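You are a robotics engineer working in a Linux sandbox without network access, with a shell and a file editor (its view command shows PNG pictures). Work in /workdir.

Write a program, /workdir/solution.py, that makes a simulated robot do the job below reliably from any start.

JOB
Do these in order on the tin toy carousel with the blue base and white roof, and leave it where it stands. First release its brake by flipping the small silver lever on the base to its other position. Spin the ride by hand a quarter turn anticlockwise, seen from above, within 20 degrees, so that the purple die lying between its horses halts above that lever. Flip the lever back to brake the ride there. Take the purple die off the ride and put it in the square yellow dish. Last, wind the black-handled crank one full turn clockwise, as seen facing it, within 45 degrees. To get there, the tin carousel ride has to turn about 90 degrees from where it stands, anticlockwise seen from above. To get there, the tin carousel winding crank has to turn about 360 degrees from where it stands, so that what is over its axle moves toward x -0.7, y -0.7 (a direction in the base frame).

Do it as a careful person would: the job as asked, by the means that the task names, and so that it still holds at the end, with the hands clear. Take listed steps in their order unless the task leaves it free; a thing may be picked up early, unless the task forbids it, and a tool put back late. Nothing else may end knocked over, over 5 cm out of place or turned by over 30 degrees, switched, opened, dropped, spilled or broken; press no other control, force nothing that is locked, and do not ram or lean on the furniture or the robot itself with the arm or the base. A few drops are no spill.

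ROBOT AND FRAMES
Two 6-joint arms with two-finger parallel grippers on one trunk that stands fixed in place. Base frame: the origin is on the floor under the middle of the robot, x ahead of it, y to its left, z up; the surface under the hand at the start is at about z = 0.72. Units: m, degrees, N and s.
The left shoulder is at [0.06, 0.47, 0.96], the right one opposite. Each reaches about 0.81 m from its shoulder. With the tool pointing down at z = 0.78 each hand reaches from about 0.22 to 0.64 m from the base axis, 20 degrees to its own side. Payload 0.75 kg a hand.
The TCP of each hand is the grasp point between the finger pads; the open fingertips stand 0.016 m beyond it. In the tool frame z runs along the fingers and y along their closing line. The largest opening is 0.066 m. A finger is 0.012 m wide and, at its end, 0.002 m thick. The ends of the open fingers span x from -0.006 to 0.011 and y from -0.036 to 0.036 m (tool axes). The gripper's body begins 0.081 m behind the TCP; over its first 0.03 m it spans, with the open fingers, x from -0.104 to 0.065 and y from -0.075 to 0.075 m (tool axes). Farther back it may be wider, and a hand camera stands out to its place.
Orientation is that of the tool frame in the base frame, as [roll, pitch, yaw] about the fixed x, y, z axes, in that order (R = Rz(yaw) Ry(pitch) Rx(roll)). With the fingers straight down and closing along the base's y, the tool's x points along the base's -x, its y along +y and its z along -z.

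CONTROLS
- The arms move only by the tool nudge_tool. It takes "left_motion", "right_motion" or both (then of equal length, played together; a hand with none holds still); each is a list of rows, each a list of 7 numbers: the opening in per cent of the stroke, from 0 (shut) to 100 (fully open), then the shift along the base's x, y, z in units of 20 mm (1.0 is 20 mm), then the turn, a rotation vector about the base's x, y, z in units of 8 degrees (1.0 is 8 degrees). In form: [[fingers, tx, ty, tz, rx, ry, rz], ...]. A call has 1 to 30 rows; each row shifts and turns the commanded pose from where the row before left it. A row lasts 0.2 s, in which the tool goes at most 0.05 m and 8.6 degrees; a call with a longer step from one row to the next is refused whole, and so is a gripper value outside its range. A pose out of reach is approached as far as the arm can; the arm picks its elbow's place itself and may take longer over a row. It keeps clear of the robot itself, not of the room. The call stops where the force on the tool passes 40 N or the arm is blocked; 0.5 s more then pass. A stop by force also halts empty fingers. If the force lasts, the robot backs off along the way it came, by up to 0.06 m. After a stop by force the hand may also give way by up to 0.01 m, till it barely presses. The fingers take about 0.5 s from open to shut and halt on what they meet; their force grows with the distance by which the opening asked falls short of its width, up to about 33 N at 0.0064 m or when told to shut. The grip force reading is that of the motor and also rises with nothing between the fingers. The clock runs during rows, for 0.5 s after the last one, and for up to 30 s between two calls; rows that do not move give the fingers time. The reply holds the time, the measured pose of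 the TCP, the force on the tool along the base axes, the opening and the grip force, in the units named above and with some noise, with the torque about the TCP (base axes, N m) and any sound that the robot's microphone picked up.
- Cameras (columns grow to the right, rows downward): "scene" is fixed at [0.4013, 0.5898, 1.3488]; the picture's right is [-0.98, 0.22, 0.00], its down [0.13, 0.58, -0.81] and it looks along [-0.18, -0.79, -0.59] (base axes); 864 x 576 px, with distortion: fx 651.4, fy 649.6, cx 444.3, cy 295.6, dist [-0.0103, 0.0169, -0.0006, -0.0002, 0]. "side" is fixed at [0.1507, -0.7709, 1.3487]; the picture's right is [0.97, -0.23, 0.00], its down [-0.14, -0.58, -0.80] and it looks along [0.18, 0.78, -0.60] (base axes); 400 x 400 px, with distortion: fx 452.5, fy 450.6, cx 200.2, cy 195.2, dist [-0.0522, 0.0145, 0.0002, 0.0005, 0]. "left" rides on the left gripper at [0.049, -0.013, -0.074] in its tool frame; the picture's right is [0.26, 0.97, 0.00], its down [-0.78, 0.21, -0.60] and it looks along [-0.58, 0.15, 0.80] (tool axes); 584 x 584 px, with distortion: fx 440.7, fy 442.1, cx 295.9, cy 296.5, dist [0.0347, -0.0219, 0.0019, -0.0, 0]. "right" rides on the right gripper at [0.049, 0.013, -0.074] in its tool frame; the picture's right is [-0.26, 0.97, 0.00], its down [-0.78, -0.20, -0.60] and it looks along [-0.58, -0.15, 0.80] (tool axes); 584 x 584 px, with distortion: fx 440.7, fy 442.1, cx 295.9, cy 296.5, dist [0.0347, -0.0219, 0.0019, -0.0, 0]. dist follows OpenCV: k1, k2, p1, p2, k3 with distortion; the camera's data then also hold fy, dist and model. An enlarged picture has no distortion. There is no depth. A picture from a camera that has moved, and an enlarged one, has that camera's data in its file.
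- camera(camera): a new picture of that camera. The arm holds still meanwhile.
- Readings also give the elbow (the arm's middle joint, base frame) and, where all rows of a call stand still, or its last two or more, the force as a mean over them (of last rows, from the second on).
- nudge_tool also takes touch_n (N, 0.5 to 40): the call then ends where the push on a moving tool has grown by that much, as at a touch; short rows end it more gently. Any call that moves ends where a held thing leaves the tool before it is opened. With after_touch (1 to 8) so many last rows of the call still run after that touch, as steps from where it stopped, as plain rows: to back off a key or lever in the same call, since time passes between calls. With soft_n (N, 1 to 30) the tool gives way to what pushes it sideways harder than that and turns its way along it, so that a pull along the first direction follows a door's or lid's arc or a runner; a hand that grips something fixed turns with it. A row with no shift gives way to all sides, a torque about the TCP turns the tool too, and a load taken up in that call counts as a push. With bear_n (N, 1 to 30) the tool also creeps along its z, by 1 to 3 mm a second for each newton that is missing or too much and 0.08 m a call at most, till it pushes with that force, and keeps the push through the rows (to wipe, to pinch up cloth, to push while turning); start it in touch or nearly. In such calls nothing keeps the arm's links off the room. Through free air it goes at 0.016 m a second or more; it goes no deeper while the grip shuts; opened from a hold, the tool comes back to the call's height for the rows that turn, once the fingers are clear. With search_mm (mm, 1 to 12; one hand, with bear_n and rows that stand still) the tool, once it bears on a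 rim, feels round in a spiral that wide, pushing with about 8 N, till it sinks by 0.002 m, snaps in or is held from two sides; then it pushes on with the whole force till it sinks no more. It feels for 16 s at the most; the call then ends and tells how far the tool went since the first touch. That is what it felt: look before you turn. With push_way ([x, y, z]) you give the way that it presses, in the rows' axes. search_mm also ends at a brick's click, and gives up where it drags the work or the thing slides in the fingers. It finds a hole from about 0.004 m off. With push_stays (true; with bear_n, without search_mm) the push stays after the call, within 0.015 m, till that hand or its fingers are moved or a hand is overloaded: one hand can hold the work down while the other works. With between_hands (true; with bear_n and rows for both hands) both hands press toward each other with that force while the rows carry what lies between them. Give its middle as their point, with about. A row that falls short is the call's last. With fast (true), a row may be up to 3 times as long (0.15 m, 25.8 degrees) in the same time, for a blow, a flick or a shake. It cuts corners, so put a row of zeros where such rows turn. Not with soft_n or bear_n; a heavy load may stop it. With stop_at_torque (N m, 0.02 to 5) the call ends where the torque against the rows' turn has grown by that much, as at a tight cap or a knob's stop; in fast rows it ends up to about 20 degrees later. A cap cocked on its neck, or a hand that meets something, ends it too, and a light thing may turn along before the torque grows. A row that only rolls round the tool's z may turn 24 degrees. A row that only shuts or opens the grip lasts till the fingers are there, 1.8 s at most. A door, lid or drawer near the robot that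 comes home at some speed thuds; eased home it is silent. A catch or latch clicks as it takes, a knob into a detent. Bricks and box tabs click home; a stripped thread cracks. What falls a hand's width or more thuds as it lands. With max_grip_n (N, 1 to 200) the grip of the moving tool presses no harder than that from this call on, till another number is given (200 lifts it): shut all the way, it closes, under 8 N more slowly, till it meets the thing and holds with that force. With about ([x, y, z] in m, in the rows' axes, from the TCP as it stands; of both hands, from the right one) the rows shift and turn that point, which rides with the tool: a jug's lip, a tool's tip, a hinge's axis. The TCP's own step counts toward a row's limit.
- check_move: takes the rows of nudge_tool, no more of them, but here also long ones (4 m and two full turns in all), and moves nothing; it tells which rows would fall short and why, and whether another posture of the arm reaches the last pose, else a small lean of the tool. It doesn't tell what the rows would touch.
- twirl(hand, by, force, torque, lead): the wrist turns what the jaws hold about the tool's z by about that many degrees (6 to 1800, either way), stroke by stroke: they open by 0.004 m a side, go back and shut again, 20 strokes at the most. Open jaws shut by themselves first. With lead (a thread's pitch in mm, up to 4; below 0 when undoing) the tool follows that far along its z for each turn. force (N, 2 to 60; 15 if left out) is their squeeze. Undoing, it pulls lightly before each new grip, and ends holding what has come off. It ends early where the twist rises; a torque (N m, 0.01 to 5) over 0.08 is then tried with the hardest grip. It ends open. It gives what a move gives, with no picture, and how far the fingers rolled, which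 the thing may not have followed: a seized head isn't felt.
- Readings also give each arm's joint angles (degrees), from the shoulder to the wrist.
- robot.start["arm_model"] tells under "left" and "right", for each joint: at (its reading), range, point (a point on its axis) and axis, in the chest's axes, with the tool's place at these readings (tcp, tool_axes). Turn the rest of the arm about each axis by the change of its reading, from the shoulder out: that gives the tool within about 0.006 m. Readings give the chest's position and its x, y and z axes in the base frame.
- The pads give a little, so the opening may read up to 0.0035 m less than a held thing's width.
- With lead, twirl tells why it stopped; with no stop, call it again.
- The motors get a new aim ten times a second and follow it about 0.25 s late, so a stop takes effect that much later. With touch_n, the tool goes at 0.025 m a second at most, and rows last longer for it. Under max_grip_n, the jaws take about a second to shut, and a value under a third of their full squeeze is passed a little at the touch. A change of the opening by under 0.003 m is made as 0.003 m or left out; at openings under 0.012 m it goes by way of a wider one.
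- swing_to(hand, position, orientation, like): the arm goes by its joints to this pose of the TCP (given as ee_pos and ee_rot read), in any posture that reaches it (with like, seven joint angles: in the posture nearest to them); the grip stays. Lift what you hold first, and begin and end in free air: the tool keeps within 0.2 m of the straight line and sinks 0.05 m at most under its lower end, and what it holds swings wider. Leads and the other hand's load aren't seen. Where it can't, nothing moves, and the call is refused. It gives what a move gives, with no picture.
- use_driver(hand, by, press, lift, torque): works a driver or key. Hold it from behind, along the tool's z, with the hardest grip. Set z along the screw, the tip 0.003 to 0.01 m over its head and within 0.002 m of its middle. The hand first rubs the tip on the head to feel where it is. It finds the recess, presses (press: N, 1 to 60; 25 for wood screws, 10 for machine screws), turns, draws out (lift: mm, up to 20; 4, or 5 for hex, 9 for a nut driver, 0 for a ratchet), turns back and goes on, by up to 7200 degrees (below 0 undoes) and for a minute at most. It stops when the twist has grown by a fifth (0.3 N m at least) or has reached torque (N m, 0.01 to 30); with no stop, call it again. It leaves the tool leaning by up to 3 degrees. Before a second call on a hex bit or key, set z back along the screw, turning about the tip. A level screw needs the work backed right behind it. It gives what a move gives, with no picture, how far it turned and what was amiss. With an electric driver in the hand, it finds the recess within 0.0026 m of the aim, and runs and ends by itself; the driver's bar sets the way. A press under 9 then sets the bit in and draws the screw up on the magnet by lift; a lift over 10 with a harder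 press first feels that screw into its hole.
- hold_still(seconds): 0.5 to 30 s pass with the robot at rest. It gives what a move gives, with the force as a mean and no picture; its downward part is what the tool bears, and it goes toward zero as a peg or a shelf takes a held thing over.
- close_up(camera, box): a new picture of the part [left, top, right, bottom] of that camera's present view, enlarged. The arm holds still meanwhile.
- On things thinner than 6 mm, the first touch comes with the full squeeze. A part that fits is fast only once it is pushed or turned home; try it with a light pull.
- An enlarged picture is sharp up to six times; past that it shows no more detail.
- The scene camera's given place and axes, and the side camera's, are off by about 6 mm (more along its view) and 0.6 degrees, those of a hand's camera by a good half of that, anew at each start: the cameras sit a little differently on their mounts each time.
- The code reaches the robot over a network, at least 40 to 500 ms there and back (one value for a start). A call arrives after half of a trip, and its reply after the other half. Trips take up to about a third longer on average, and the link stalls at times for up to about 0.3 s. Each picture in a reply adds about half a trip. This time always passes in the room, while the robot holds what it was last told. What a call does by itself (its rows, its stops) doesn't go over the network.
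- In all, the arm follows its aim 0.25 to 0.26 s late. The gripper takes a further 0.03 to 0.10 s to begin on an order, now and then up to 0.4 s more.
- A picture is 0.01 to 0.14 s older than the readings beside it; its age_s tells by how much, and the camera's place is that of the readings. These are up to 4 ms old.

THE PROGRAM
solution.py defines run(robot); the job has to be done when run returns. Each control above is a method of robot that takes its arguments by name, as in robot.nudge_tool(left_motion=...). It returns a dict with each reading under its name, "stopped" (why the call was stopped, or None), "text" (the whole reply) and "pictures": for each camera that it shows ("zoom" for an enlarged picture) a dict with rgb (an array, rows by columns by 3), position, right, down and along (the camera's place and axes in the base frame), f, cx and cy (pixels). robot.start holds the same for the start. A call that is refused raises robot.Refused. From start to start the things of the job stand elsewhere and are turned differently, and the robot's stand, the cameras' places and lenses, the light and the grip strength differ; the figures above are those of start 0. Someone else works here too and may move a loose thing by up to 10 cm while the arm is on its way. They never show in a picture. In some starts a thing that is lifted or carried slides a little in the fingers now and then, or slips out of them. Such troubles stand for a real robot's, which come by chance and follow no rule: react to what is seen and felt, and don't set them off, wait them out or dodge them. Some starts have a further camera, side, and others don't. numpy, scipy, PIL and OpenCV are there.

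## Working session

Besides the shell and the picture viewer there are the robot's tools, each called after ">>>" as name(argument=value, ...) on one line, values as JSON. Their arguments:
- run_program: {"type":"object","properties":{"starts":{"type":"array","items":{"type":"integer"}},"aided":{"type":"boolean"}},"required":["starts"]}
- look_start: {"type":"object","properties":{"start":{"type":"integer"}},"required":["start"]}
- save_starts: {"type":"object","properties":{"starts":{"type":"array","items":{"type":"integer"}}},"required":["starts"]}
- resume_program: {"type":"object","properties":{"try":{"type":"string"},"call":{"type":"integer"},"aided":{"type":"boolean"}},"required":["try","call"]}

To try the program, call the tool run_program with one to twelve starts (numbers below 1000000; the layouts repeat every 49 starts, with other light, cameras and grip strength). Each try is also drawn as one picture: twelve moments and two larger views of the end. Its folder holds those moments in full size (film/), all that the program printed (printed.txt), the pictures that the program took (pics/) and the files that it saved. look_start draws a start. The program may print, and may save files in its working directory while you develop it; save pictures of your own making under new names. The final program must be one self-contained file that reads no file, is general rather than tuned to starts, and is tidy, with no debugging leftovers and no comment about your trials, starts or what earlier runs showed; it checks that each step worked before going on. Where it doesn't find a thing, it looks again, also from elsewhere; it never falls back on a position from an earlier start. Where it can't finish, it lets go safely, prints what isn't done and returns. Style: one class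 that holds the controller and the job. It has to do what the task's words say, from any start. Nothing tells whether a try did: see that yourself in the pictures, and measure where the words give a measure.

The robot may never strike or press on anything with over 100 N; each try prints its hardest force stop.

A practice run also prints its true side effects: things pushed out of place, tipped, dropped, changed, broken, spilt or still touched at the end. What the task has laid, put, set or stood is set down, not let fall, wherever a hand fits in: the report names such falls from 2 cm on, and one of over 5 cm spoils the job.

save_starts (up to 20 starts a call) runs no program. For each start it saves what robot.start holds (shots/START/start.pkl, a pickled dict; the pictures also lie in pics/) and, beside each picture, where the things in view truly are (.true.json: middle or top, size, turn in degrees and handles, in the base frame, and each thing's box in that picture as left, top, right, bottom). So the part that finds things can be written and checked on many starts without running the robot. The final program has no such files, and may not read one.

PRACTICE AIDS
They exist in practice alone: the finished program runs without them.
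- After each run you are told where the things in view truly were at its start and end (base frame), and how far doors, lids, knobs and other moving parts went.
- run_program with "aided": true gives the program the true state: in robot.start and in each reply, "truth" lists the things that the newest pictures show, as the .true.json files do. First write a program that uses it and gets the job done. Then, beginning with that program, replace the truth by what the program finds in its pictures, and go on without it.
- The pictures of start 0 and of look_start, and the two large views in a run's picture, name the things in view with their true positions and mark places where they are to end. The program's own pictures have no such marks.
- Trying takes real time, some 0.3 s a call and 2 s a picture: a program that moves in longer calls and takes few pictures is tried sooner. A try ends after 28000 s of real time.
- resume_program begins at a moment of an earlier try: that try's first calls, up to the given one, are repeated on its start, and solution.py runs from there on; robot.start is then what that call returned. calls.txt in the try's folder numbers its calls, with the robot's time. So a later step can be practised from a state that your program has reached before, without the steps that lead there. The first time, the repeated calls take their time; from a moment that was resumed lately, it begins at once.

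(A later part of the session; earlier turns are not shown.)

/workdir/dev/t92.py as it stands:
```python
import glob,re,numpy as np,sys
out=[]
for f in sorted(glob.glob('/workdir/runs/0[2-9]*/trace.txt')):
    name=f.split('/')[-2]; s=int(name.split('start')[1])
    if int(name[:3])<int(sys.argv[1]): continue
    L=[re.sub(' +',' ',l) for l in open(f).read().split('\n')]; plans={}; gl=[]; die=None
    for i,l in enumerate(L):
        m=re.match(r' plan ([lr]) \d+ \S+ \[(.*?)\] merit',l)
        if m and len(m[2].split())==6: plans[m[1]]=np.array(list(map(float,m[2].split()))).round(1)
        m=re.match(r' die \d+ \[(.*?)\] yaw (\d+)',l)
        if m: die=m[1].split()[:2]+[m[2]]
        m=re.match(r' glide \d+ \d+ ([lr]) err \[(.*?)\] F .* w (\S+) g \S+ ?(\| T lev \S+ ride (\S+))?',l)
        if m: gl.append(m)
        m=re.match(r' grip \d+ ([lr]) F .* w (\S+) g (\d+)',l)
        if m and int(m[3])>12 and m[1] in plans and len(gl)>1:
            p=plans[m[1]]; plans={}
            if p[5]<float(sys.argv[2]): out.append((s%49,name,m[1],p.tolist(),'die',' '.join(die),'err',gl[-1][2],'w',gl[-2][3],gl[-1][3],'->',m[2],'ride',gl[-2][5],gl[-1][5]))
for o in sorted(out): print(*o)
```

>>> run_program(starts=[311,360,409,507,569,520], aided=true)

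```text
start 311: the program ran to its end; ended at 265 s after 158 calls; force stops 0; side effects: none; picture: runs/063_start311/film.png
truly, at the start (base frame, m): tin carousel brake lever middle [0.38, 0.051, 0.763], turned to -0.0 degrees (shut 0.0, open 50.0); tin carousel ride middle [0.52, 0.05, 0.95], turned to 0.0 degrees (shut 0.0, open 360.0); game die middle [0.51, 0.074, 0.843], turned -145.0 degrees; finished badge dish middle [0.387, -0.341, 0.732], turned 43.0 degrees; tin carousel winding crank middle [0.404, 0.166, 0.744], turned to -0.0 degrees (shut 0.0, open 360.0); tin carousel middle [0.52, 0.05, 0.773], turned -135.0 degrees
truly, at the end (base frame, m): tin carousel brake lever middle [0.382, 0.051, 0.763], turned to -0.0 degrees (shut 0.0, open 50.0); tin carousel ride middle [0.522, 0.05, 0.95], turned to 93.4 degrees (shut 0.0, open 360.0); game die middle [0.385, -0.339, 0.733], turned -67.0 degrees; finished badge dish middle [0.387, -0.341, 0.732], turned 43.0 degrees; tin carousel winding crank middle [0.406, 0.166, 0.744], turned to 0.0 degrees (shut 0.0, open 360.0); toy truck middle [0.33, -0.51, 0.733], turned -140.0 degrees; toy robot middle [0.36, -0.67, 0.786], turned -90.0 degrees; soft dusting brush middle [0.48, -0.57, 0.74], turned -90.0 degrees
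truly, parts that move: tin carousel brake lever turns from 0 (shut) to 50 (open) degrees: -0 at the start, -0 to 50 on the way, -0 at the end; tin carousel ride turns from 0 (shut) to 360 (open) degrees: 0 at the start, -1.1 to 94.7 on the way, 93.4 at the end; tin carousel winding crank turns from 0 (shut) to 360 (open) degrees: -0 at the start, -0 to -0 on the way, 0 at the end
The job is done.
cpu 37

start 360: the program ran to its end; ended at 586 s after 284 calls; force stops 0; side effects: none; picture: runs/063_start360/film.png
truly, at the start (base frame, m): tin carousel brake lever middle [0.38, 0.051, 0.763], turned to -0.0 degrees (shut 0.0, open 50.0); tin carousel ride middle [0.52, 0.05, 0.95], turned to -0.0 degrees (shut 0.0, open 360.0); game die middle [0.51, 0.074, 0.843], turned -145.0 degrees; finished badge dish middle [0.387, -0.341, 0.732], turned 43.0 degrees; tin carousel winding crank middle [0.404, 0.166, 0.744], turned to 0.0 degrees (shut 0.0, open 360.0); tin carousel middle [0.52, 0.05, 0.773], turned -135.0 degrees
truly, at the end (base frame, m): tin carousel brake lever middle [0.42, 0.047, 0.763], turned to -0.0 degrees (shut 0.0, open 50.0); tin carousel ride middle [0.56, 0.05, 0.95], turned to 62.1 degrees (shut 0.0, open 360.0); game die middle [0.539, 0.041, 0.843], turned -76.0 degrees; finished badge dish middle [0.387, -0.341, 0.732], turned 43.0 degrees; tin carousel winding crank middle [0.44, 0.162, 0.744], turned to -0.0 degrees (shut 0.0, open 360.0); toy truck middle [0.33, -0.51, 0.733], turned -140.0 degrees; toy robot middle [0.36, -0.67, 0.786], turned -90.0 degrees; soft dusting brush middle [0.48, -0.57, 0.74], turned -90.0 degrees
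truly, parts that move: tin carousel brake lever turns from 0 (shut) to 50 (open) degrees: -0 at the start, -0 to 50 on the way, -0 at the end; tin carousel ride turns from 0 (shut) to 360 (open) degrees: -0 at the start, -1.3 to 105.5 on the way, 62.1 at the end; tin carousel winding crank turns from 0 (shut) to 360 (open) degrees: 0 at the start, 0 to 0 on the way, -0 at the end
Setback in putting the die in the dish: the die isn't in the fingers
Setback in putting the die in the dish: the die isn't in the fingers
Setback in putting the die in the dish: the die isn't in the fingers
Setback in putting the die in the dish: no hand gets at the die
Setback in putting the die in the dish: the die isn't in the fingers
Setback in putting the die in the dish: the die isn't in the fingers
Not done: putting the die in the dish, checking the ride, winding the crank, checking the ride again
cpu 90

start 409: the program ran to its end; ended at 259 s after 163 calls; force stops 0; side effects: none; picture: runs/063_start409/film.png
truly, at the start (base frame, m): tin carousel brake lever middle [0.38, 0.051, 0.763], turned to -0.0 degrees (shut 0.0, open 50.0); tin carousel ride middle [0.52, 0.05, 0.95], turned to 0.0 degrees (shut 0.0, open 360.0); game die middle [0.51, 0.074, 0.843], turned -145.0 degrees; finished badge dish middle [0.387, -0.341, 0.732], turned 43.0 degrees; tin carousel winding crank middle [0.404, 0.166, 0.744], turned to -0.0 degrees (shut 0.0, open 360.0); tin carousel middle [0.52, 0.05, 0.773], turned -135.0 degrees
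truly, at the end (base frame, m): tin carousel brake lever middle [0.381, 0.051, 0.763], turned to -0.0 degrees (shut 0.0, open 50.0); tin carousel ride middle [0.521, 0.05, 0.95], turned to 88.6 degrees (shut 0.0, open 360.0); game die middle [0.388, -0.344, 0.733], turned -77.0 degrees; finished badge dish middle [0.387, -0.341, 0.732], turned 43.0 degrees; tin carousel winding crank middle [0.404, 0.166, 0.744], turned to -0.0 degrees (shut 0.0, open 360.0); toy truck middle [0.33, -0.51, 0.733], turned -140.0 degrees; toy robot middle [0.36, -0.67, 0.786], turned -90.0 degrees; soft dusting brush middle [0.48, -0.57, 0.74], turned -90.0 degrees
truly, parts that move: tin carousel brake lever turns from 0 (shut) to 50 (open) degrees: -0 at the start, -0 to 50 on the way, -0 at the end; tin carousel ride turns from 0 (shut) to 360 (open) degrees: 0 at the start, -1.4 to 98.2 on the way, 88.6 at the end; tin carousel winding crank turns from 0 (shut) to 360 (open) degrees: -0 at the start, -0 to -0 on the way, -0 at the end
The job is done.
cpu 37

start 507: the program ran to its end; ended at 301 s after 161 calls; force stops 0; side effects: none; picture: runs/063_start507/film.png
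truly, at the start (base frame, m): tin carousel brake lever middle [0.38, 0.051, 0.763], turned to -0.0 degrees (shut 0.0, open 50.0); tin carousel ride middle [0.52, 0.05, 0.95], turned to 0.0 degrees (shut 0.0, open 360.0); game die middle [0.51, 0.074, 0.843], turned -145.0 degrees; finished badge dish middle [0.387, -0.341, 0.732], turned 43.0 degrees; tin carousel winding crank middle [0.404, 0.166, 0.744], turned to -0.0 degrees (shut 0.0, open 360.0); tin carousel middle [0.52, 0.05, 0.773], turned -135.0 degrees
truly, at the end (base frame, m): tin carousel brake lever middle [0.384, 0.05, 0.763], turned to -0.0 degrees (shut 0.0, open 50.0); tin carousel ride middle [0.524, 0.049, 0.95], turned to 74.3 degrees (shut 0.0, open 360.0); game die middle [0.386, -0.339, 0.733], turned -128.0 degrees; finished badge dish middle [0.387, -0.341, 0.732], turned 43.0 degrees; tin carousel winding crank middle [0.407, 0.164, 0.744], turned to 0.0 degrees (shut 0.0, open 360.0); toy truck middle [0.33, -0.51, 0.733], turned -140.0 degrees; toy robot middle [0.36, -0.67, 0.786], turned -90.0 degrees; soft dusting brush middle [0.48, -0.57, 0.74], turned -90.0 degrees
truly, parts that move: tin carousel brake lever turns from 0 (shut) to 50 (open) degrees: -0 at the start, -0 to 50 on the way, -0 at the end; tin carousel ride turns from 0 (shut) to 360 (open) degrees: 0 at the start, -1.2 to 99.8 on the way, 74.3 at the end; tin carousel winding crank turns from 0 (shut) to 360 (open) degrees: -0 at the start, -0 to -0 on the way, 0 at the end
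The job is done.
cpu 37

start 569: the program ran to its end; ended at 213 s after 133 calls; force stops 0; side effects: none; picture: runs/063_start569/film.png
truly, at the start (base frame, m): tin carousel brake lever middle [0.38, -0.049, 0.763], turned to -0.0 degrees (shut 0.0, open 50.0); tin carousel ride middle [0.52, -0.05, 0.95], turned to 0.0 degrees (shut 0.0, open 360.0); game die middle [0.518, -0.018, 0.843], turned -140.0 degrees; finished badge dish middle [0.469, -0.416, 0.732], turned -95.0 degrees; tin carousel winding crank middle [0.404, 0.066, 0.744], turned to -0.0 degrees (shut 0.0, open 360.0); tin carousel middle [0.52, -0.05, 0.773], turned -135.0 degrees
truly, at the end (base frame, m): tin carousel brake lever middle [0.38, -0.049, 0.763], turned to -0.0 degrees (shut 0.0, open 50.0); tin carousel ride middle [0.52, -0.05, 0.95], turned to 88.3 degrees (shut 0.0, open 360.0); game die middle [0.464, -0.411, 0.733], turned -111.0 degrees; finished badge dish middle [0.47, -0.415, 0.732], turned -95.0 degrees; tin carousel winding crank middle [0.404, 0.066, 0.744], turned to 0.0 degrees (shut 0.0, open 360.0); toy truck middle [0.33, -0.61, 0.733], turned -140.0 degrees
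truly, parts that move: tin carousel brake lever turns from 0 (shut) to 50 (open) degrees: -0 at the start, -0 to 50 on the way, -0 at the end; tin carousel ride turns from 0 (shut) to 360 (open) degrees: 0 at the start, -0.8 to 88.3 on the way, 88.3 at the end; tin carousel winding crank turns from 0 (shut) to 360 (open) degrees: -0 at the start, -0 to -0 on the way, 0 at the end
The job is done.
cpu 30

start 520: the program ran to its end; ended at 238 s after 138 calls; force stops 0; side effects: none; picture: runs/063_start520/film.png
truly, at the start (base frame, m): tin carousel brake lever middle [0.38, -0.049, 0.763], turned to -0.0 degrees (shut 0.0, open 50.0); tin carousel ride middle [0.52, -0.05, 0.95], turned to 0.0 degrees (shut 0.0, open 360.0); game die middle [0.518, -0.018, 0.843], turned -140.0 degrees; finished badge dish middle [0.469, -0.416, 0.732], turned -95.0 degrees; tin carousel winding crank middle [0.404, 0.066, 0.744], turned to -0.0 degrees (shut 0.0, open 360.0); tin carousel middle [0.52, -0.05, 0.773], turned -135.0 degrees
truly, at the end (base frame, m): tin carousel brake lever middle [0.38, -0.049, 0.763], turned to -0.0 degrees (shut 0.0, open 50.0); tin carousel ride middle [0.52, -0.05, 0.95], turned to 91.8 degrees (shut 0.0, open 360.0); game die middle [0.463, -0.406, 0.733], turned -74.0 degrees; finished badge dish middle [0.469, -0.416, 0.732], turned -95.0 degrees; tin carousel winding crank middle [0.404, 0.066, 0.744], turned to -0.0 degrees (shut 0.0, open 360.0); toy truck middle [0.33, -0.61, 0.733], turned -140.0 degrees
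truly, parts that move: tin carousel brake lever turns from 0 (shut) to 50 (open) degrees: -0 at the start, -0 to 50 on the way, -0 at the end; tin carousel ride turns from 0 (shut) to 360 (open) degrees: 0 at the start, -1.4 to 91.8 on the way, 91.8 at the end; tin carousel winding crank turns from 0 (shut) to 360 (open) degrees: -0 at the start, -0 to -0 on the way, -0 at the end
The job is done.
cpu 33
```

```bash
cd /workdir/dev; python t92.py 63 9
```

```text
17 063_start311 l [-13.3, 19.0, 4.0, 1.7, 5.3, -2.2] die -25. -10.4 35 err -1.6 0.5 -0.9 w 24.9 25.2 -> 17.4 ride 88.2 90.2
17 063_start311 r [125.2, 80.0, 13.0, 9.0, 32.1, 5.8] die -142.5 -182.9 38 err  0.3 -0.2 -0.5 w 35.7 35.7 -> 17.1 ride 93.4 93.4
17 063_start360 l [-38.4, 19.0, 4.0, 1.7, -0.6, -4.9] die -23.1 -8.3 15 err 0.8 0.1 2.  w 25.5 25.1 -> 0.0 ride 63.8 67.2
17 063_start360 l [-36.6, 19.0, 4.0, 1.7, 0.9, -3.9] die -22.1 -8.6 27 err -0.4 0.2 0.9 w 24.3 24.3 -> 0.0 ride 64.8 68.2
17 063_start409 l [-10.7, 19.0, 4.0, 1.7, 6.6, -1.9] die -25.1 -10.3 36 err -0.2 -0. -0.7 w 25.0 25.2 -> 17.3 ride 88.8 93.1
17 063_start409 r [130.8, 80.0, 13.0, 9.0, 36.8, 5.8] die -146.4 -189.1 42 err -0.8 -0.6 -1.5 w 35.8 35.8 -> 17.0 ride 88.6 88.6
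17 063_start507 l [-11.8, 19.0, 4.0, 1.7, 5.1, -2.3] die -25. -10.7 37 err -1.9 -1.5 -0.3 w 25.0 25.3 -> 18.2 ride 90.1 92.9
17 063_start507 r [-34.7, 80.0, 13.0, 9.0, 31.5, 5.8] die -143.5 -184.8 58 err  0.2 -0.1 0.5 w 35.8 35.8 -> 17.0 ride 74.3 74.3
30 063_start520 r [-2.9, 19.0, 4.0, 1.7, 8.4, -0.9] die -32.3 -0.3 35 err -0.1 0.1 -0.3 w 25.3 25.3 -> 23.8 ride 86.9 90.8
30 063_start569 r [-8.2, 19.0, 4.0, 1.7, 8.8, -1.1] die -32.2 -0.2 37 err -0.1 1.2 -1.4 w 25.5 25.5 -> 23.7 ride 87.3 87.0
```

```bash
cd /workdir; ls; ls src bak dev | head -200; wc -l solution.py bak/final_v2.py src/*.py
```

```text
__pycache__
bak
dev
pics
runs
shots
solution.py
src
start0
bak:
a_geometry.py
b_vision.py
c_kin.py
d_ctrl.py
e0.py
e1.py
e10.py
e11.py
e12.py
e13.py
e2.py
e20.py
e21.py
e22.py
e4.py
e5.py
e6.py
e7.py
e8.py
e9.py
f_job.py
final_v1.py
final_v2.py
x_debug.py

dev:
a.txt
b.txt
core.py
e1.py
e2.py
e3.py
err.pkl
kin.py
lg.py
lib.py
m1.png
m2.png
m3.png
mont.py
o.png
o1.png
o2.png
sq.py
sq2.py
sq3.py
summ.py
t1.py
t10.py
t10b.py
t11.py
t11.txt
t12.py
t13.py
t14.py
t15.py
t16.py
t17.py
t18.py
t19.py
t2.py
t20.py
t21.py
t22.py
t23.py
t24.py
t25.py
t26.py
t27.py
t28.py
t29.py
t3.py
t30.py
t31.py
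t32.py
t33.py
t34.py
t35.py
t36.py
t37.py
t38.py
t39.py
t4.py
t40.py
t41.py
t42.py
t43.py
t44.py
t45.py
t46.py
t47.py
t48.py
t49.py
t5.py
t50.py
t51.sh
t52.py
t53.py
t54.py
t55.py
t56.py
t57.py
t58.py
t59.py
t6.py
t60.py
t61.py
t62.py
t63.py
t64.py
t65.py
t66.py
t67.py
t67.txt
t68.py
t69.py
t7.py
t70.py
t71.py
t72.py
t73.py
t74.py
t75.py
t76.py
t77.py
t78.py
t79.py
t8.py
t80.py
t9.py
t90.py
t91.py
t92.py
t93.py
t94.py
tabledice.pkl
tr.sh
vis0.py
vlog.py
vv.py
wb.npy
xcore.py
xj.py

src:
a_geometry.py
b_vision.py
c_kin.py
d_ctrl.py
e0.py
e1.py
e10.py
e11.py
e12.py
e13.py
e2.py
e20.py
e21.py
e22.py
e23.py
e24.py
e25.py
e26.py
e27.py
e4.py
e5.py
e6.py
e7.py
e8.py
e9.py
f_job.py
mk.sh
mkfinal.sh
old
x_debug.py
  1685 solution.py
  1519 bak/final_v2.py
   153 src/a_geometry.py
   211 src/b_vision.py
   159 src/c_kin.py
   520 src/d_ctrl.py
     1 src/e0.py
     2 src/e1.py
    24 src/e10.py
    45 src/e11.py
    33 src/e12.py
    24 src/e13.py
     3 src/e2.py
    27 src/e20.py
    41 src/e21.py
    49 src/e22.py
     8 src/e23.py
     4 src/e24.py
     3 src/e25.py
    29 src/e26.py
    25 src/e27.py
    22 src/e4.py
    17 src/e5.py
    21 src/e6.py
    26 src/e7.py
    12 src/e8.py
    33 src/e9.py
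   536 src/f_job.py
   103 src/x_debug.py
  5335 total
```

```bash
cd /workdir; cat src/f_job.py
```

```text
    def ready(self, arm):
        """Makes sure that the arm has had a look at the whole carousel since it was last located."""
        if not (self.located and arm.calibrated):
            self.survey(arm)

    # ------------------------------------------------------------ holding the carousel

    def steady(self, arm):
        """Presses the shut fingertips on the rim of the base: lever and crank are stiff enough to shift the toy."""
        distances, plans = self.surroundings(arm), []
        azimuths, sign = ((125, 135), -1) if arm is self.left else ((205, 215, 225), 1)
        for azimuth, aside, pitch, roll in grid(azimuths, (0, 15, 30), (35, 45), (-90, 90)):
            press = pad_pose(polar(0.122, azimuth, RIM_Z), azimuth + 180 + sign * aside, pitch, roll, 0)
            poses = [frame(polar(0.05, azimuth, 0.03)) @ press, frame(0.01 * Z) @ press, press]
            merit = min(0.02, self.hand_room(distances, poses, 0)[0]) - 0.00005 * (aside + azimuth - azimuths[0])
            plans.append(SimpleNamespace(poses=poses, opening=0.0, merit=merit))
        plan = self.choose(arm, plans)
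        self.begin(arm, plan)
        self.look(arm)
        arm.way_out = plan.poses[1::-1]
        self.glide(arm, plan.poses[1], 0.003)
        self.look(arm, strict=False)
        self.glide(arm, frame(0.002 * Z) @ plan.poses[2])
        for push in (6, 10, 14, 17, 20):
            if not self.follow(arm, [plan.poses[2]], [-push * Z]):
                raise Unfinished("the press on the rim was stopped")
            if np.linalg.norm(self.reply[f"{arm.hand}_force"]) > 27:
                break
        if np.linalg.norm((self.tool(arm) - plan.poses[2])[:3, 3]) > 0.008:
            raise Unfinished("the fingertips have missed the rim")

    # ------------------------------------------------------------ the lever

    @staticmethod
    def lever_plan(goal, heading, pitch):
        """A finger's pad lifts the lever from below; the back of the shut fingers presses it down.

        The hand is rolled till the pad lies level along the lever, so that it meets the lever's very end.
        As the push grows, the pad swivels on that end, which keeps the two from sticking.
        """
        lifts = goal > 0
        opening, aside, end = (0.04, 0.02, (-0.0275, -0.005)) if lifts else (0.0, 0.007, (-0.025, 0))
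        roll = -90 - np.degrees(np.arctan(np.sin(np.radians(pitch)) / np.tan(np.radians(heading))))

        def pose(angle, gap=0.0, back=0.0, effort=0.0):
            point = apply(lever_frame(angle), (*end, -np.sign(goal) * (0.0025 + gap))) + lifts * 0.002 * X
            swivel = turn(Y, -14 * lifts * effort)
            return tool_pose(point, heading, pitch, roll) @ swivel @ frame((-PAD_X, aside, 0.012 - TIP_Z - back))

        poses = [frame(0.04 * Z) @ pose(-goal, 0.006, 0.08), pose(-goal, 0.006, 0.035), pose(-goal, 0.006),
                 pose(goal, effort=1)]
        return SimpleNamespace(opening=opening, pose=pose, poses=poses)

    def flip_lever(self, goal):
        """Pushes the lever harder and harder until it snaps over."""
        arm, way = self.right, np.sign(goal)
        distances, plans = self.surroundings(arm, LEVER), []
        for heading, pitch in grid(range(30, 65, 5), range(23, 42, 3)):
            plan = self.lever_plan(goal, heading, pitch)
            body, tips = self.hand_room(distances, plan.poses, plan.opening)
            slant = -plan.poses[2][:3, 2] @ lever_frame(-LEVER_SWING)[:3, 2]
            plan.merit = min(body, 0.016) + min(tips, 0.008) - 0.025 * slant
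            plan.name = (heading, pitch, body, tips)  # DEV
            plans.append(plan)
        plan = self.choose(arm, plans)
        self.begin(arm, plan)
        self.look(arm)
        arm.way_out = plan.poses[1::-1]
        self.glide(arm, plan.poses[1], 0.003)
        self.look(arm, strict=False)
        self.glide(arm, plan.poses[2], spacing=0.006)
        effort = 0.0
        for push in range(2, 28, 2):
            rise = (pad_point(self.tool(arm), 0.012) - pad_point(plan.pose(0), 0.012))[2]
            angle = np.degrees(np.arcsin(np.clip(rise / 0.025, -1, 1)))
            if angle * way > 15 or "click" in self.reply.get("heard", ""):
                break
            angle, effort = np.clip(angle + 10 * way, -20, 20), np.clip((push - 4) / 12, 0, 1)
            normal = way * lever_frame(min(angle * way, 0) * way)[:3, 2]
            self.follow(arm, [plan.pose(angle, effort=effort)], [push * normal])
        self.lever = goal
        arm.way_out = [plan.pose(goal, 0.007, back, effort) for back in (0, 0.04)] + [plan.poses[0]]
        self.back_out(arm)
        self.doubt(0.003, 1.5)

    def set_lever(self, goal):
        """Tells whether the lever is seen at that angle afterwards."""
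        for arm in (self.left, self.right) if goal > 0 else (self.right,):
            self.ready(arm)
        if self.lever != goal:
            if goal > 0:
                self.steady(self.left)
            self.flip_lever(goal)
            self.back_out(self.left)
            self.survey(self.right)
        return self.lever == goal

    # ------------------------------------------------------------ the ride

    def drag_roof(self, degrees):
        """Turns the ride with the shut fingertips resting on its roof."""
        arm, radius, height = self.right, 0.095, 0.268
        middle = azimuth_of(apply(inverse(self.toy()), arm.points[1]))
        start, distances, plans = middle - degrees / 2, self.surroundings(arm), []
        for aside, pitch, roll in grid((-25, 0, 25), (25, 40, 55), (0, -90, 90, 180)):
            def pose(angle, lift=0.0, axes=(middle + 180 + aside, pitch, roll)):
                return pad_pose(polar(radius, start + angle, height + lift), *axes, 0)

            poses = [pose(0, 0.045), pose(0), pose(degrees / 2), pose(degrees), pose(degrees, 0.045)]
            merit = min(0.03, self.hand_room(distances, poses, 0)[0]) - 0.0001 * abs(pitch - 40)
            plans.append(SimpleNamespace(pose=pose, poses=poses, opening=0.0, merit=merit))
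            plans[-1].name = (aside, pitch, roll)  # DEV
        plan = self.choose(arm, plans)
        self.begin(arm, plan)
        arm.way_out = [plan.poses[0]]
        self.glide(arm, plan.pose(0, 0.015), 0.004)
        self.follow(arm, [plan.pose(0, lift) for lift in (0.01, 0.005, 0, -0.004)], np.outer((0, 0, -1, -2), Z))
        tip = pad_point(self.tool(arm), 0)
        first, turned, lift = azimuth_of(tip), 0.0, tip[2] - height - 0.001
        self.doubt(0.001, 0.5, 0.05 * abs(degrees) + 2)
        for _ in range(8):
            angles = turned + np.linspace(0.25, 1, 4) * np.clip(degrees - turned, -22, 22)
            arm.way_out = [plan.pose(angles[-1], 0.045)]
            going = self.follow(arm, [plan.pose(angle, lift) for angle in angles], [-4 * Z] * 4)
            turned = wrapped(azimuth_of(pad_point(self.tool(arm), 0)) - first)
            if not going or (degrees - turned) * np.sign(degrees) < 2.5:
                break
        self.state[self.RIDE] += turned
        arm.way_out = [frame(0.045 * Z) @ self.tool(arm)]
        self.back_out(arm)

    def turn_ride(self):
        """Tells whether the ride is seen to stand a quarter turn on. It is never turned against its brake."""
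        for slack in (5, 5, 6, 8):
            self.ready(self.right)
            if abs(self.ride_goal - self.ride) > slack and self.set_lever(-self.braked):
                self.drag_roof(np.clip(self.ride_goal - self.ride, -100, 100))
                self.survey(self.right)
        return abs(self.ride_goal - self.ride) < 10

    def keep_ride(self):
        """Tells whether the ride is still seen braked at its goal; sets it right first if it has slipped."""
        self.survey(self.right)
        if abs(self.ride_goal - self.ride) > 16 and not self.turn_ride():
            return False
        return self.set_lever(self.braked)

    # ------------------------------------------------------------ finding the die and the dish

    @staticmethod
    def on_deck(point):
        return np.hypot(*point[:2]) < RIM_R

    def on_table(self, point):
        x, y, _ = apply(inverse(self.table) @ self.toy(), point)
        return np.hypot(*point[:2]) > DRUM_R and -0.3 < x < 0.2 and -0.7 < y < 0.5

    def in_dish(self, point):
        return self.dish is not None and np.abs(apply(inverse(self.dish), point)[:2]).max() < DISH_SIDE / 2

    def table_points(self, offsets):
        """Points on the table, given by their offsets from the carousel along the base's axes."""
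        return [apply(inverse(self.toy()) @ self.table, (x, y, 0)) * (1, 1, 0) for x, y in offsets]

    def spot_die(self, view, near=None):
        """The die on the ride, in the dish or on the table; with near, only within a few centimetres of that pose.

        In the dish's yellow light only its top looks purple.
        """
        for colour, height, place, screens in (("purple", DECK_Z, self.on_deck, []),
                                               ("not yellow", DISH_FLOOR, self.in_dish, []),
                                               ("purple", 0, self.on_table, SCREEN)):
            def allowed(point, place=place):
                return place(point) and (near is None or np.linalg.norm(point - near[:3, 3]) < 0.04)

            die = spot(view, colour, DIE_CORNERS, height + DIE_SIDE / 2, allowed, screens)
            if die is not None and (colour == "purple" or self.shows_die(view, die)):
                return die
        return None

    @staticmethod
    def shows_die(view, die):
        """Tells whether the picture has some purple where the top of a die at that pose would be."""
        span = np.linspace(-0.008, 0.008, 9)
        return colour_at(view, "purple", apply(die, grid(span, span, span[-1:]))).sum() > 4

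    def spot_dish(self, view):
        dish = spot(view, "yellow", DISH_CORNERS, 0, self.on_table, SCREEN, 0.4)
        return dish if dish is not None and self.shows_dish(view, dish) else None

    def shows_dish(self, view, dish):
        """Tells whether the picture is yellow just where a dish at that pose would be."""
        span = np.linspace(-0.12, 0.12, 40)
        points = apply(dish, grid(span, span, [0]))
        held = [(None, 1.6 * DIE_CORNERS + pad_point(self.tool(arm), 0.005))
                for arm in self.arms.values() if self.holds_die(arm)]
        points = points[in_sight(view, points, SCREEN + held)]
        covered = ~in_sight(view, points, [(None, apply(dish, DISH_CORNERS))])
        yellow = colour_at(view, "yellow", points) > 0.5
        view.overlap = ((covered & yellow).sum(), (covered | yellow).sum())  # DEV
        return (covered & yellow).sum() > 0.75 * max(80, (covered | yellow).sum())

    def table_views(self, hints):
        """Pictures of the table by the hands' cameras: at the poses that are hinted at, then all around."""
        around = (-0.08, -0.34), (-0.2, -0.1), (0.08, -0.27), (-0.15, -0.48), (-0.2, 0.12), (0, 0.28)
        for place in [hint[:3, 3] * (1, 1, 0) for hint in hints if hint is not None] + self.table_points(around):
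            arm = self.right if apply(self.toy(), place)[1] < 0.1 else self.left
            marks = place + grid((-0.08, 0, 0.08), (-0.08, 0, 0.08), [0])
            self.park(arm.other)
            if self.face(arm, place, 0.32, range(90, 271, 30), (55, 70), marks):
                yield self.take_view(arm.hand)

    def ride_views(self):
        """Pictures of the gaps between the horses: the one at the front, then those at the sides."""
        yield self.survey(self.right)
        for arm, azimuth in ((self.right, 270), (self.left, 90)):
            self.ready(arm)
            self.park(arm.other)
            if self.face(arm, polar(0.05, azimuth, DECK_Z), 0.28, azimuth + np.array([-15, 0, 15]), (28, 36)):
                yield self.look(arm, strict=False)

    def find_dish(self):
        """The fixed cameras only give hints, since the carousel may hide much of the dish from them."""
        hints = [self.spot_dish(self.take_view(camera)) for camera in self.fixed_cameras[::-1]]
        for view in self.table_views(hints + [self.dish]):
            dish = self.spot_dish(view)
            if dish is not None:
                self.dish = dish
                return
        raise Unfinished("the dish isn't to be seen")

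    def find_die(self):
        """Looks for the die where it was last known to be, then on the ride, then all over the table."""
        def views():
            if self.die is not None and not self.on_deck(self.die[:3, 3]):
                yield from islice(self.table_views([self.die]), 1)
            yield from self.ride_views()
            yield from self.table_views([self.spot_die(self.take_view(camera)) for camera in self.fixed_cameras])
            yield self.survey(self.left)

        for view in views():
            die = self.spot_die(view)
            if die is not None:
                finer, dish = self.spot_die(self.close_up(view, die[:3, 3], 0.035), die), self.spot_dish(view)
                self.die, self.dish = die if finer is None else finer, self.dish if dish is None else dish
                return
        raise Unfinished("the die isn't to be seen")

    # ------------------------------------------------------------ moving the die

    @staticmethod
    def holds_die(arm):
        return arm.opening == 0 and 0.011 < arm.width < 0.028

    def die_plan(self, heading, pitch, overlap, play):
        """On the ride the hand slopes down, then goes in level between two horses; elsewhere it goes along its fingers.

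        One finger clears the die's nearer side corner by the play and passes it by the overlap. The other one
        only clears a die that lies square to it: it brushes a slanting die straight, if in doubt away from the column.
        """
        centre, left = self.die[:3, 3], polar(1, heading + 90)
        bias = -7 * np.sign(centre @ left)
        slant = np.radians(wrapped(azimuth_of(self.die[:3, 0]) - heading - bias, 90) + bias)
        cosine, sine = DIE_SIDE / 2 * np.cos(slant), DIE_SIDE / 2 * abs(np.sin(slant))
        opening, depth = DIE_SIDE / 2 + cosine + sine + 2 * play, overlap - cosine + sine
        aside = np.sign(slant) * (DIE_SIDE / 2 - cosine - sine) / 2 * left
        level = max(0.016, 0.075 - np.hypot(*centre[:2]))

        def pose(back, lift=0.0):
            grasp = pad_pose(self.die[:3, 3] + aside + lift * Z, heading, pitch, 0, depth)
            if self.on_deck(centre):
                return frame(polar(-back, heading, 0.004 + 0.08 * back + max(0, back - level))) @ grasp
            return frame(0.002 * Z) @ grasp @ frame(-back * Z)

        poses = [pose(back) for back in (level + 0.06, level + 0.03, level, 0.01, 0)] + [pose(0.006, 0.004)]
        return SimpleNamespace(opening=opening, pose=pose, poses=poses, level=level, depth=depth, slant=abs(slant))

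    def pick_plans(self, arm):
        """Ways to take the die. Only the narrowest grasp may graze the horses."""
        centre, distances, plans = self.die[:3, 3], self.surroundings(arm), []
        if self.on_deck(centre):
            gap = azimuth_of(centre) - wrapped(azimuth_of(centre) - self.ride, 90)
            choices = [(heading, pitch, *grasp) for heading, pitch in grid(gap + 180 + np.arange(-40, 41, 2), (19, 23))
                       for grasp in ((0.004, 0.0017), (0.006, 0.0027), (0.008, 0.0035), (0.012, 0.0045))]
        else:
            choices = grid(azimuth_of(self.die[:3, 0]) + np.arange(0, 360, 15), (50, 65, 80), [0.013], [0.009])
        for heading, pitch, overlap, play in choices:
            plan = self.die_plan(heading, pitch, overlap, play)
            body, tips = self.hand_room(distances, plan.poses, plan.opening)
            risk = np.exp(-np.array([0.6 * body, tips, play - 0.001]) / 0.002).sum()
            plan.merit = 0.15 * overlap - 0.002 * plan.slant - 0.006 * risk
            plan.name = (wrapped(heading), pitch, overlap * 1e3, play * 1e3, body * 1e3, tips * 1e3)  # DEV
            if min(body, tips) > (-0.006 if play < 0.002 else 0.0005):
                plans.append(plan)
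        return plans

    def choose_hand(self):
        """The arm that gets at the die best, and its plan. The right one is nearer the dish."""
        for arm in self.arms.values():
            self.park(arm)
        plans, options = self.pick_plans(self.right), []
        for arm, bonus in ((self.right, 0.006), (self.left, 0)):
            plan = self.choose(arm, plans)
            if plan:
                options.append((plan.score + bonus, arm, plan))
        if not options:
            raise Unfinished("no hand gets at the die")
        return max(options, key=lambda option: option[0])[1:]

    def watch_die(self, arm, strict):
        """Looks at the die from close by, and returns by how much that has shifted and turned its known pose."""
        self.doubt(ride=1.5)
        view = self.look(arm, strict) if self.on_deck(self.die[:3, 3]) else self.take_view(arm.hand)
        known, seen = self.die, self.spot_die(view, self.die)
        if seen is None and (strict or not self.shows_die(view, known)):
            raise Unfinished("the die isn't where it was")
        self.die = known if seen is None else seen
        change = inverse(known) @ self.die
        return np.linalg.norm(change[:3, 3]), abs(wrapped(azimuth_of(change[:3, 0]), 90))

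    def near_die(self, arm, plan):
        """Leads the fingers around the die, aiming anew at each stop. The horses may halt the last stretch early."""
        arm.way_out = [plan.poses[0]]
        for back, tolerance in ((max(plan.level, 0.04), 0.003), (0.016, 0.0015)):
            self.glide(arm, plan.pose(back), tolerance, 0.006)
            arm.way_out = [plan.pose(plan.level), plan.poses[0]]
            if self.watch_die(arm, strict=False)[0] > 0.012:
                raise Unfinished("the die has moved")
        self.glide(arm, plan.pose(0), spacing=0.004, corrections=1, shortfall=0.01)

    def pick_die(self):
        """Takes the die and returns the arm that holds it. The fingers shut gently first, lest it shoot away."""
        for _ in range(3):
            arm, plan = self.choose_hand()
            self.ready(arm)
            self.begin(arm, plan)
            shifted, turned = self.watch_die(arm, strict=True)
            if shifted < 0.006 and turned < 10:
                break
        self.near_die(arm, plan)
        self.grip(arm, 0, force=2)
        self.grip(arm, 0)
        arm.depth, arm.way_out = plan.depth, [plan.pose(back, 0.004) for back in (plan.level, plan.level + 0.06)]
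        if self.holds_die(arm):
            self.glide(arm, frame(0.004 * Z) @ self.tool(arm), corrections=1, shortfall=0.02)
        else:
            self.grip(arm, arm.width + 0.006)
        self.back_out(arm)
        self.doubt(0.002, 1, 3)
        if not self.holds_die(arm):
            raise Unfinished("the die isn't in the fingers")
        return arm

    def carry(self, arm, points):
        """Takes the die to just above one of the points and returns the plan to set it down; None if out of reach.

        It goes low around the carousel and far from the table's front edge if it can, in case the die slips out.
        """
        start, distances, plans = self.tool(arm), self.surroundings(arm), []
        for point in points:
            for heading, pitch in grid(range(-180, 180, 20), (45, 55, 70, 85)):
                pose = pad_pose(point + (0, 0, DIE_SIDE * 0.9), heading, pitch, 0, arm.depth)
                poses = [frame(0.06 * Z) @ pose, pose]
                body = self.hand_room(distances, poses, 0.035)[0]
                if body > 0.006 and postures(arm, self.toy() @ pose):
                    merit = min(body, 0.025) + 0.1 * point[0] - 0.004 * np.linalg.norm(step_between(start, pose)[3:])
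                    plans.append(SimpleNamespace(poses=poses, opening=0, merit=merit))
                    plans[-1].name = (heading, pitch, body)  # DEV
        for plan in sorted(plans, key=lambda plan: -plan.merit)[:30]:
            for berth, haste in grid((0.175, 0.2, 0.225), (2, 1)):
                poses = around(start, plan.poses[0], berth, haste)
                if self.can_follow(arm, poses):
                    self.note('carry', *plan.name, berth * 100, haste)  # DEV
                    if not self.follow(arm, poses):
                        raise Unfinished(f"the {arm.hand} hand was stopped")
                    return plan
        plan = self.choose(arm, plans)
        if plan:
            self.begin(arm, plan)
        return plan

    def set_down(self, arm, plan):
        """Lowers the die from the plan's first pose and lets go of it."""
        arm.way_out = [plan.poses[0]]
        self.follow(arm, straight(self.tool(arm), frame(0.008 * Z) @ plan.poses[1]))
        self.follow(arm, straight(self.tool(arm), plan.poses[1], 0.004))
        self.die = frame(pad_point(self.tool(arm), arm.depth))
        self.grip(arm, min(arm.width + 0.016, 0.04))
        self.back_out(arm)

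    def lay_aside(self, arm):
        """Lays the die on the table next to the carousel's front, where both hands reach it."""
        points = self.table_points(((-0.14, -0.18), (-0.17, -0.14), (-0.2, -0.09), (-0.21, 0.06)))
        plan = self.carry(arm, np.compress(self.dish_distance(points) > 0.03, points, 0))
        if plan is None:
            raise Unfinished("there is no place to lay the die")
        self.set_down(arm, plan)

    def deliver_die(self, arm):
        """Sets the die down in the dish, or for the other hand to take if the dish is out of reach."""
        for _ in range(4):
            plan = self.carry(arm, [apply(self.dish, DISH_FLOOR * Z)])
            if plan is None:
                return self.lay_aside(arm)
            if not self.holds_die(arm):
                self.die = frame(pad_point(self.tool(arm), 0) * (1, 1, 0))
                raise Unfinished("the die has slipped out")
            if self.shows_dish(self.take_view(arm.hand), self.dish):
                return self.set_down(arm, plan)
            self.find_dish()
        raise Unfinished("the dish isn't under the hand")

    def move_die(self):
        """Tells whether the die is seen to lie in the dish."""
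        for arm in self.arms.values():
            if self.holds_die(arm):
                self.deliver_die(arm)
        if self.dish is None:
            self.find_dish()
        for _ in range(3):
            self.find_die()
            if self.in_dish(self.die[:3, 3]):
                return True
            self.deliver_die(self.pick_die())
        return False

    # ------------------------------------------------------------ the crank

    def plan_stroke(self, arm, rest):
        """A part of the turn. The handle doesn't spin on its crank, so the hand turns with it about the axle."""
        distances, plans, start = self.surroundings(arm, CRANK), [], self.crank
        for sweep, lean, pitch in grid(np.unique(np.minimum((30, 45, 60), rest)), range(-65, 16, 10), (50, 60, 70)):
            grasp = pad_pose((0.173, 0, -CRANK_THROW), 180, pitch, 0, 0.01)
            grasp[:3, :3] = turn(X, start - lean)[:3, :3] @ grasp[:3, :3]

            def pose(angle, back=0.0, grasp=grasp):
                return crank_frame(angle) @ grasp @ frame(-back * Z)

            end = start + sweep
            poses = [pose(start, 0.06), pose(start), pose((start + end) / 2), pose(end), pose(end, 0.04)]
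            body, tips = self.hand_room(distances, poses, 0.032)
            opening = 0.032 + 2 * np.clip(tips - 0.006, 0, 0.004)
            merit = min(body, 0.015) + 2 * min(tips, 0.003) + 0.0001 * sweep
            plans.append(SimpleNamespace(pose=pose, poses=poses, opening=opening, merit=merit, end=end))
            plans[-1].name = (sweep, lean, pitch, body, tips)  # DEV
        return self.choose(arm, plans)

    def stroke(self, arm, plan):
        """Grips the handle and leads it on. Where it lags behind, the next stroke pushes harder."""
        self.begin(arm, plan)
        arm.way_out = [plan.poses[0]]
        self.glide(arm, plan.pose(self.crank, 0.035), 0.004)
        self.look(arm, strict=False)
        self.glide(arm, plan.pose(self.crank), 0.003, 0.006)
        try:
            self.grip(arm, 0)
            if not 0.015 < arm.width < 0.025:
                raise Unfinished("the handle isn't in the fingers")
            grasp, end = inverse(crank_frame(self.crank)) @ self.tool(arm), max(plan.end, self.crank + 8)
            cranks = [crank_frame(angle) for angle in np.linspace(self.crank, end, 9)[1:]]
            done = self.follow(arm, [crank @ grasp for crank in cranks],
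                               [-self.crank_push * crank[:3, 1] for crank in cranks])
            handles = (pad_point(pose, 0.01) * (0, 1, 1) for pose in (grasp, inverse(cranks[-1]) @ self.tool(arm)))
            lag = np.degrees(signed_angle(*handles, X))
            self.state[self.CRANK] = end - lag
            self.crank_push = min(20, self.crank_push + 4 * (lag > 10))
            self.note('crank', lag)  # DEV
            if not done:
                raise Unfinished("the stroke was stopped")
        finally:
            self.doubt(0.001, 0.5, 0.3, 6)
            self.grip(arm, plan.opening)
            arm.way_out = [self.tool(arm) @ frame(-0.045 * Z)]
        self.back_out(arm)

    def wind_crank(self):
        """Tells whether the crank is seen to stand one turn on."""
        for arm in (self.right, self.left):
            self.ready(arm)
        if self.crank_goal - self.crank > 20:
            self.steady(self.right)
            for _ in range(14):
                if self.crank_goal - self.crank > 12:
                    self.stroke(self.left, self.plan_stroke(self.left, self.crank_goal - self.crank))
            self.back_out(self.right)
            self.survey(self.left)
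        return abs(self.crank_goal - self.crank) <= 20

    # ------------------------------------------------------------ the job

    def inspect(self):
        """Notes how the carousel stands before anything is done."""
        self.survey(self.left)
        self.survey(self.right)
        self.table = frame(self.toy()[:3, 3])
        self.braked, self.ride_goal, self.crank_goal = self.lever, self.ride + 90, self.crank + 360
        return True

    def run(self):
        steps = [("finding the carousel", self.inspect),
                 ("releasing the brake", lambda: self.set_lever(-self.braked)),
                 ("turning the ride", self.turn_ride),
                 ("braking the ride", lambda: self.set_lever(self.braked)),
                 ("putting the die in the dish", self.move_die),
                 ("checking the ride", self.keep_ride),
                 ("winding the crank", self.wind_crank),
                 ("checking the ride again", self.keep_ride)]
        while steps and self.setbacks < 6:
            name, step = steps[0]
            try:
                self.note('step', name)  # DEV
                if not step():
                    raise Unfinished("it hasn't come out right")
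                steps, self.setbacks = steps[1:], 0
            except (Unfinished, self.robot.Refused) as problem:
                print(f"Setback in {name}: {problem}")
                self.setbacks += 1
                self.recover()
        self.finish()
        print("Not done: " + ", ".join(name for name, _ in steps) if steps else "The job is done.")

    def recover(self):
        for arm in self.arms.values():
            self.back_out(arm)
            arm.calibrated = False
        self.doubt(0.005, 2)

    def finish(self):
        """Lays down what is still held and takes both hands clear."""
        for arm in self.arms.values():
            for action in ([self.lay_aside] if self.holds_die(arm) else []) + [self.park]:
                try:
                    action(arm)
                except (Unfinished, self.robot.Refused) as problem:
                    print(f"While clearing away: {problem}")
    def note(self, *words): pass  # DEV
```

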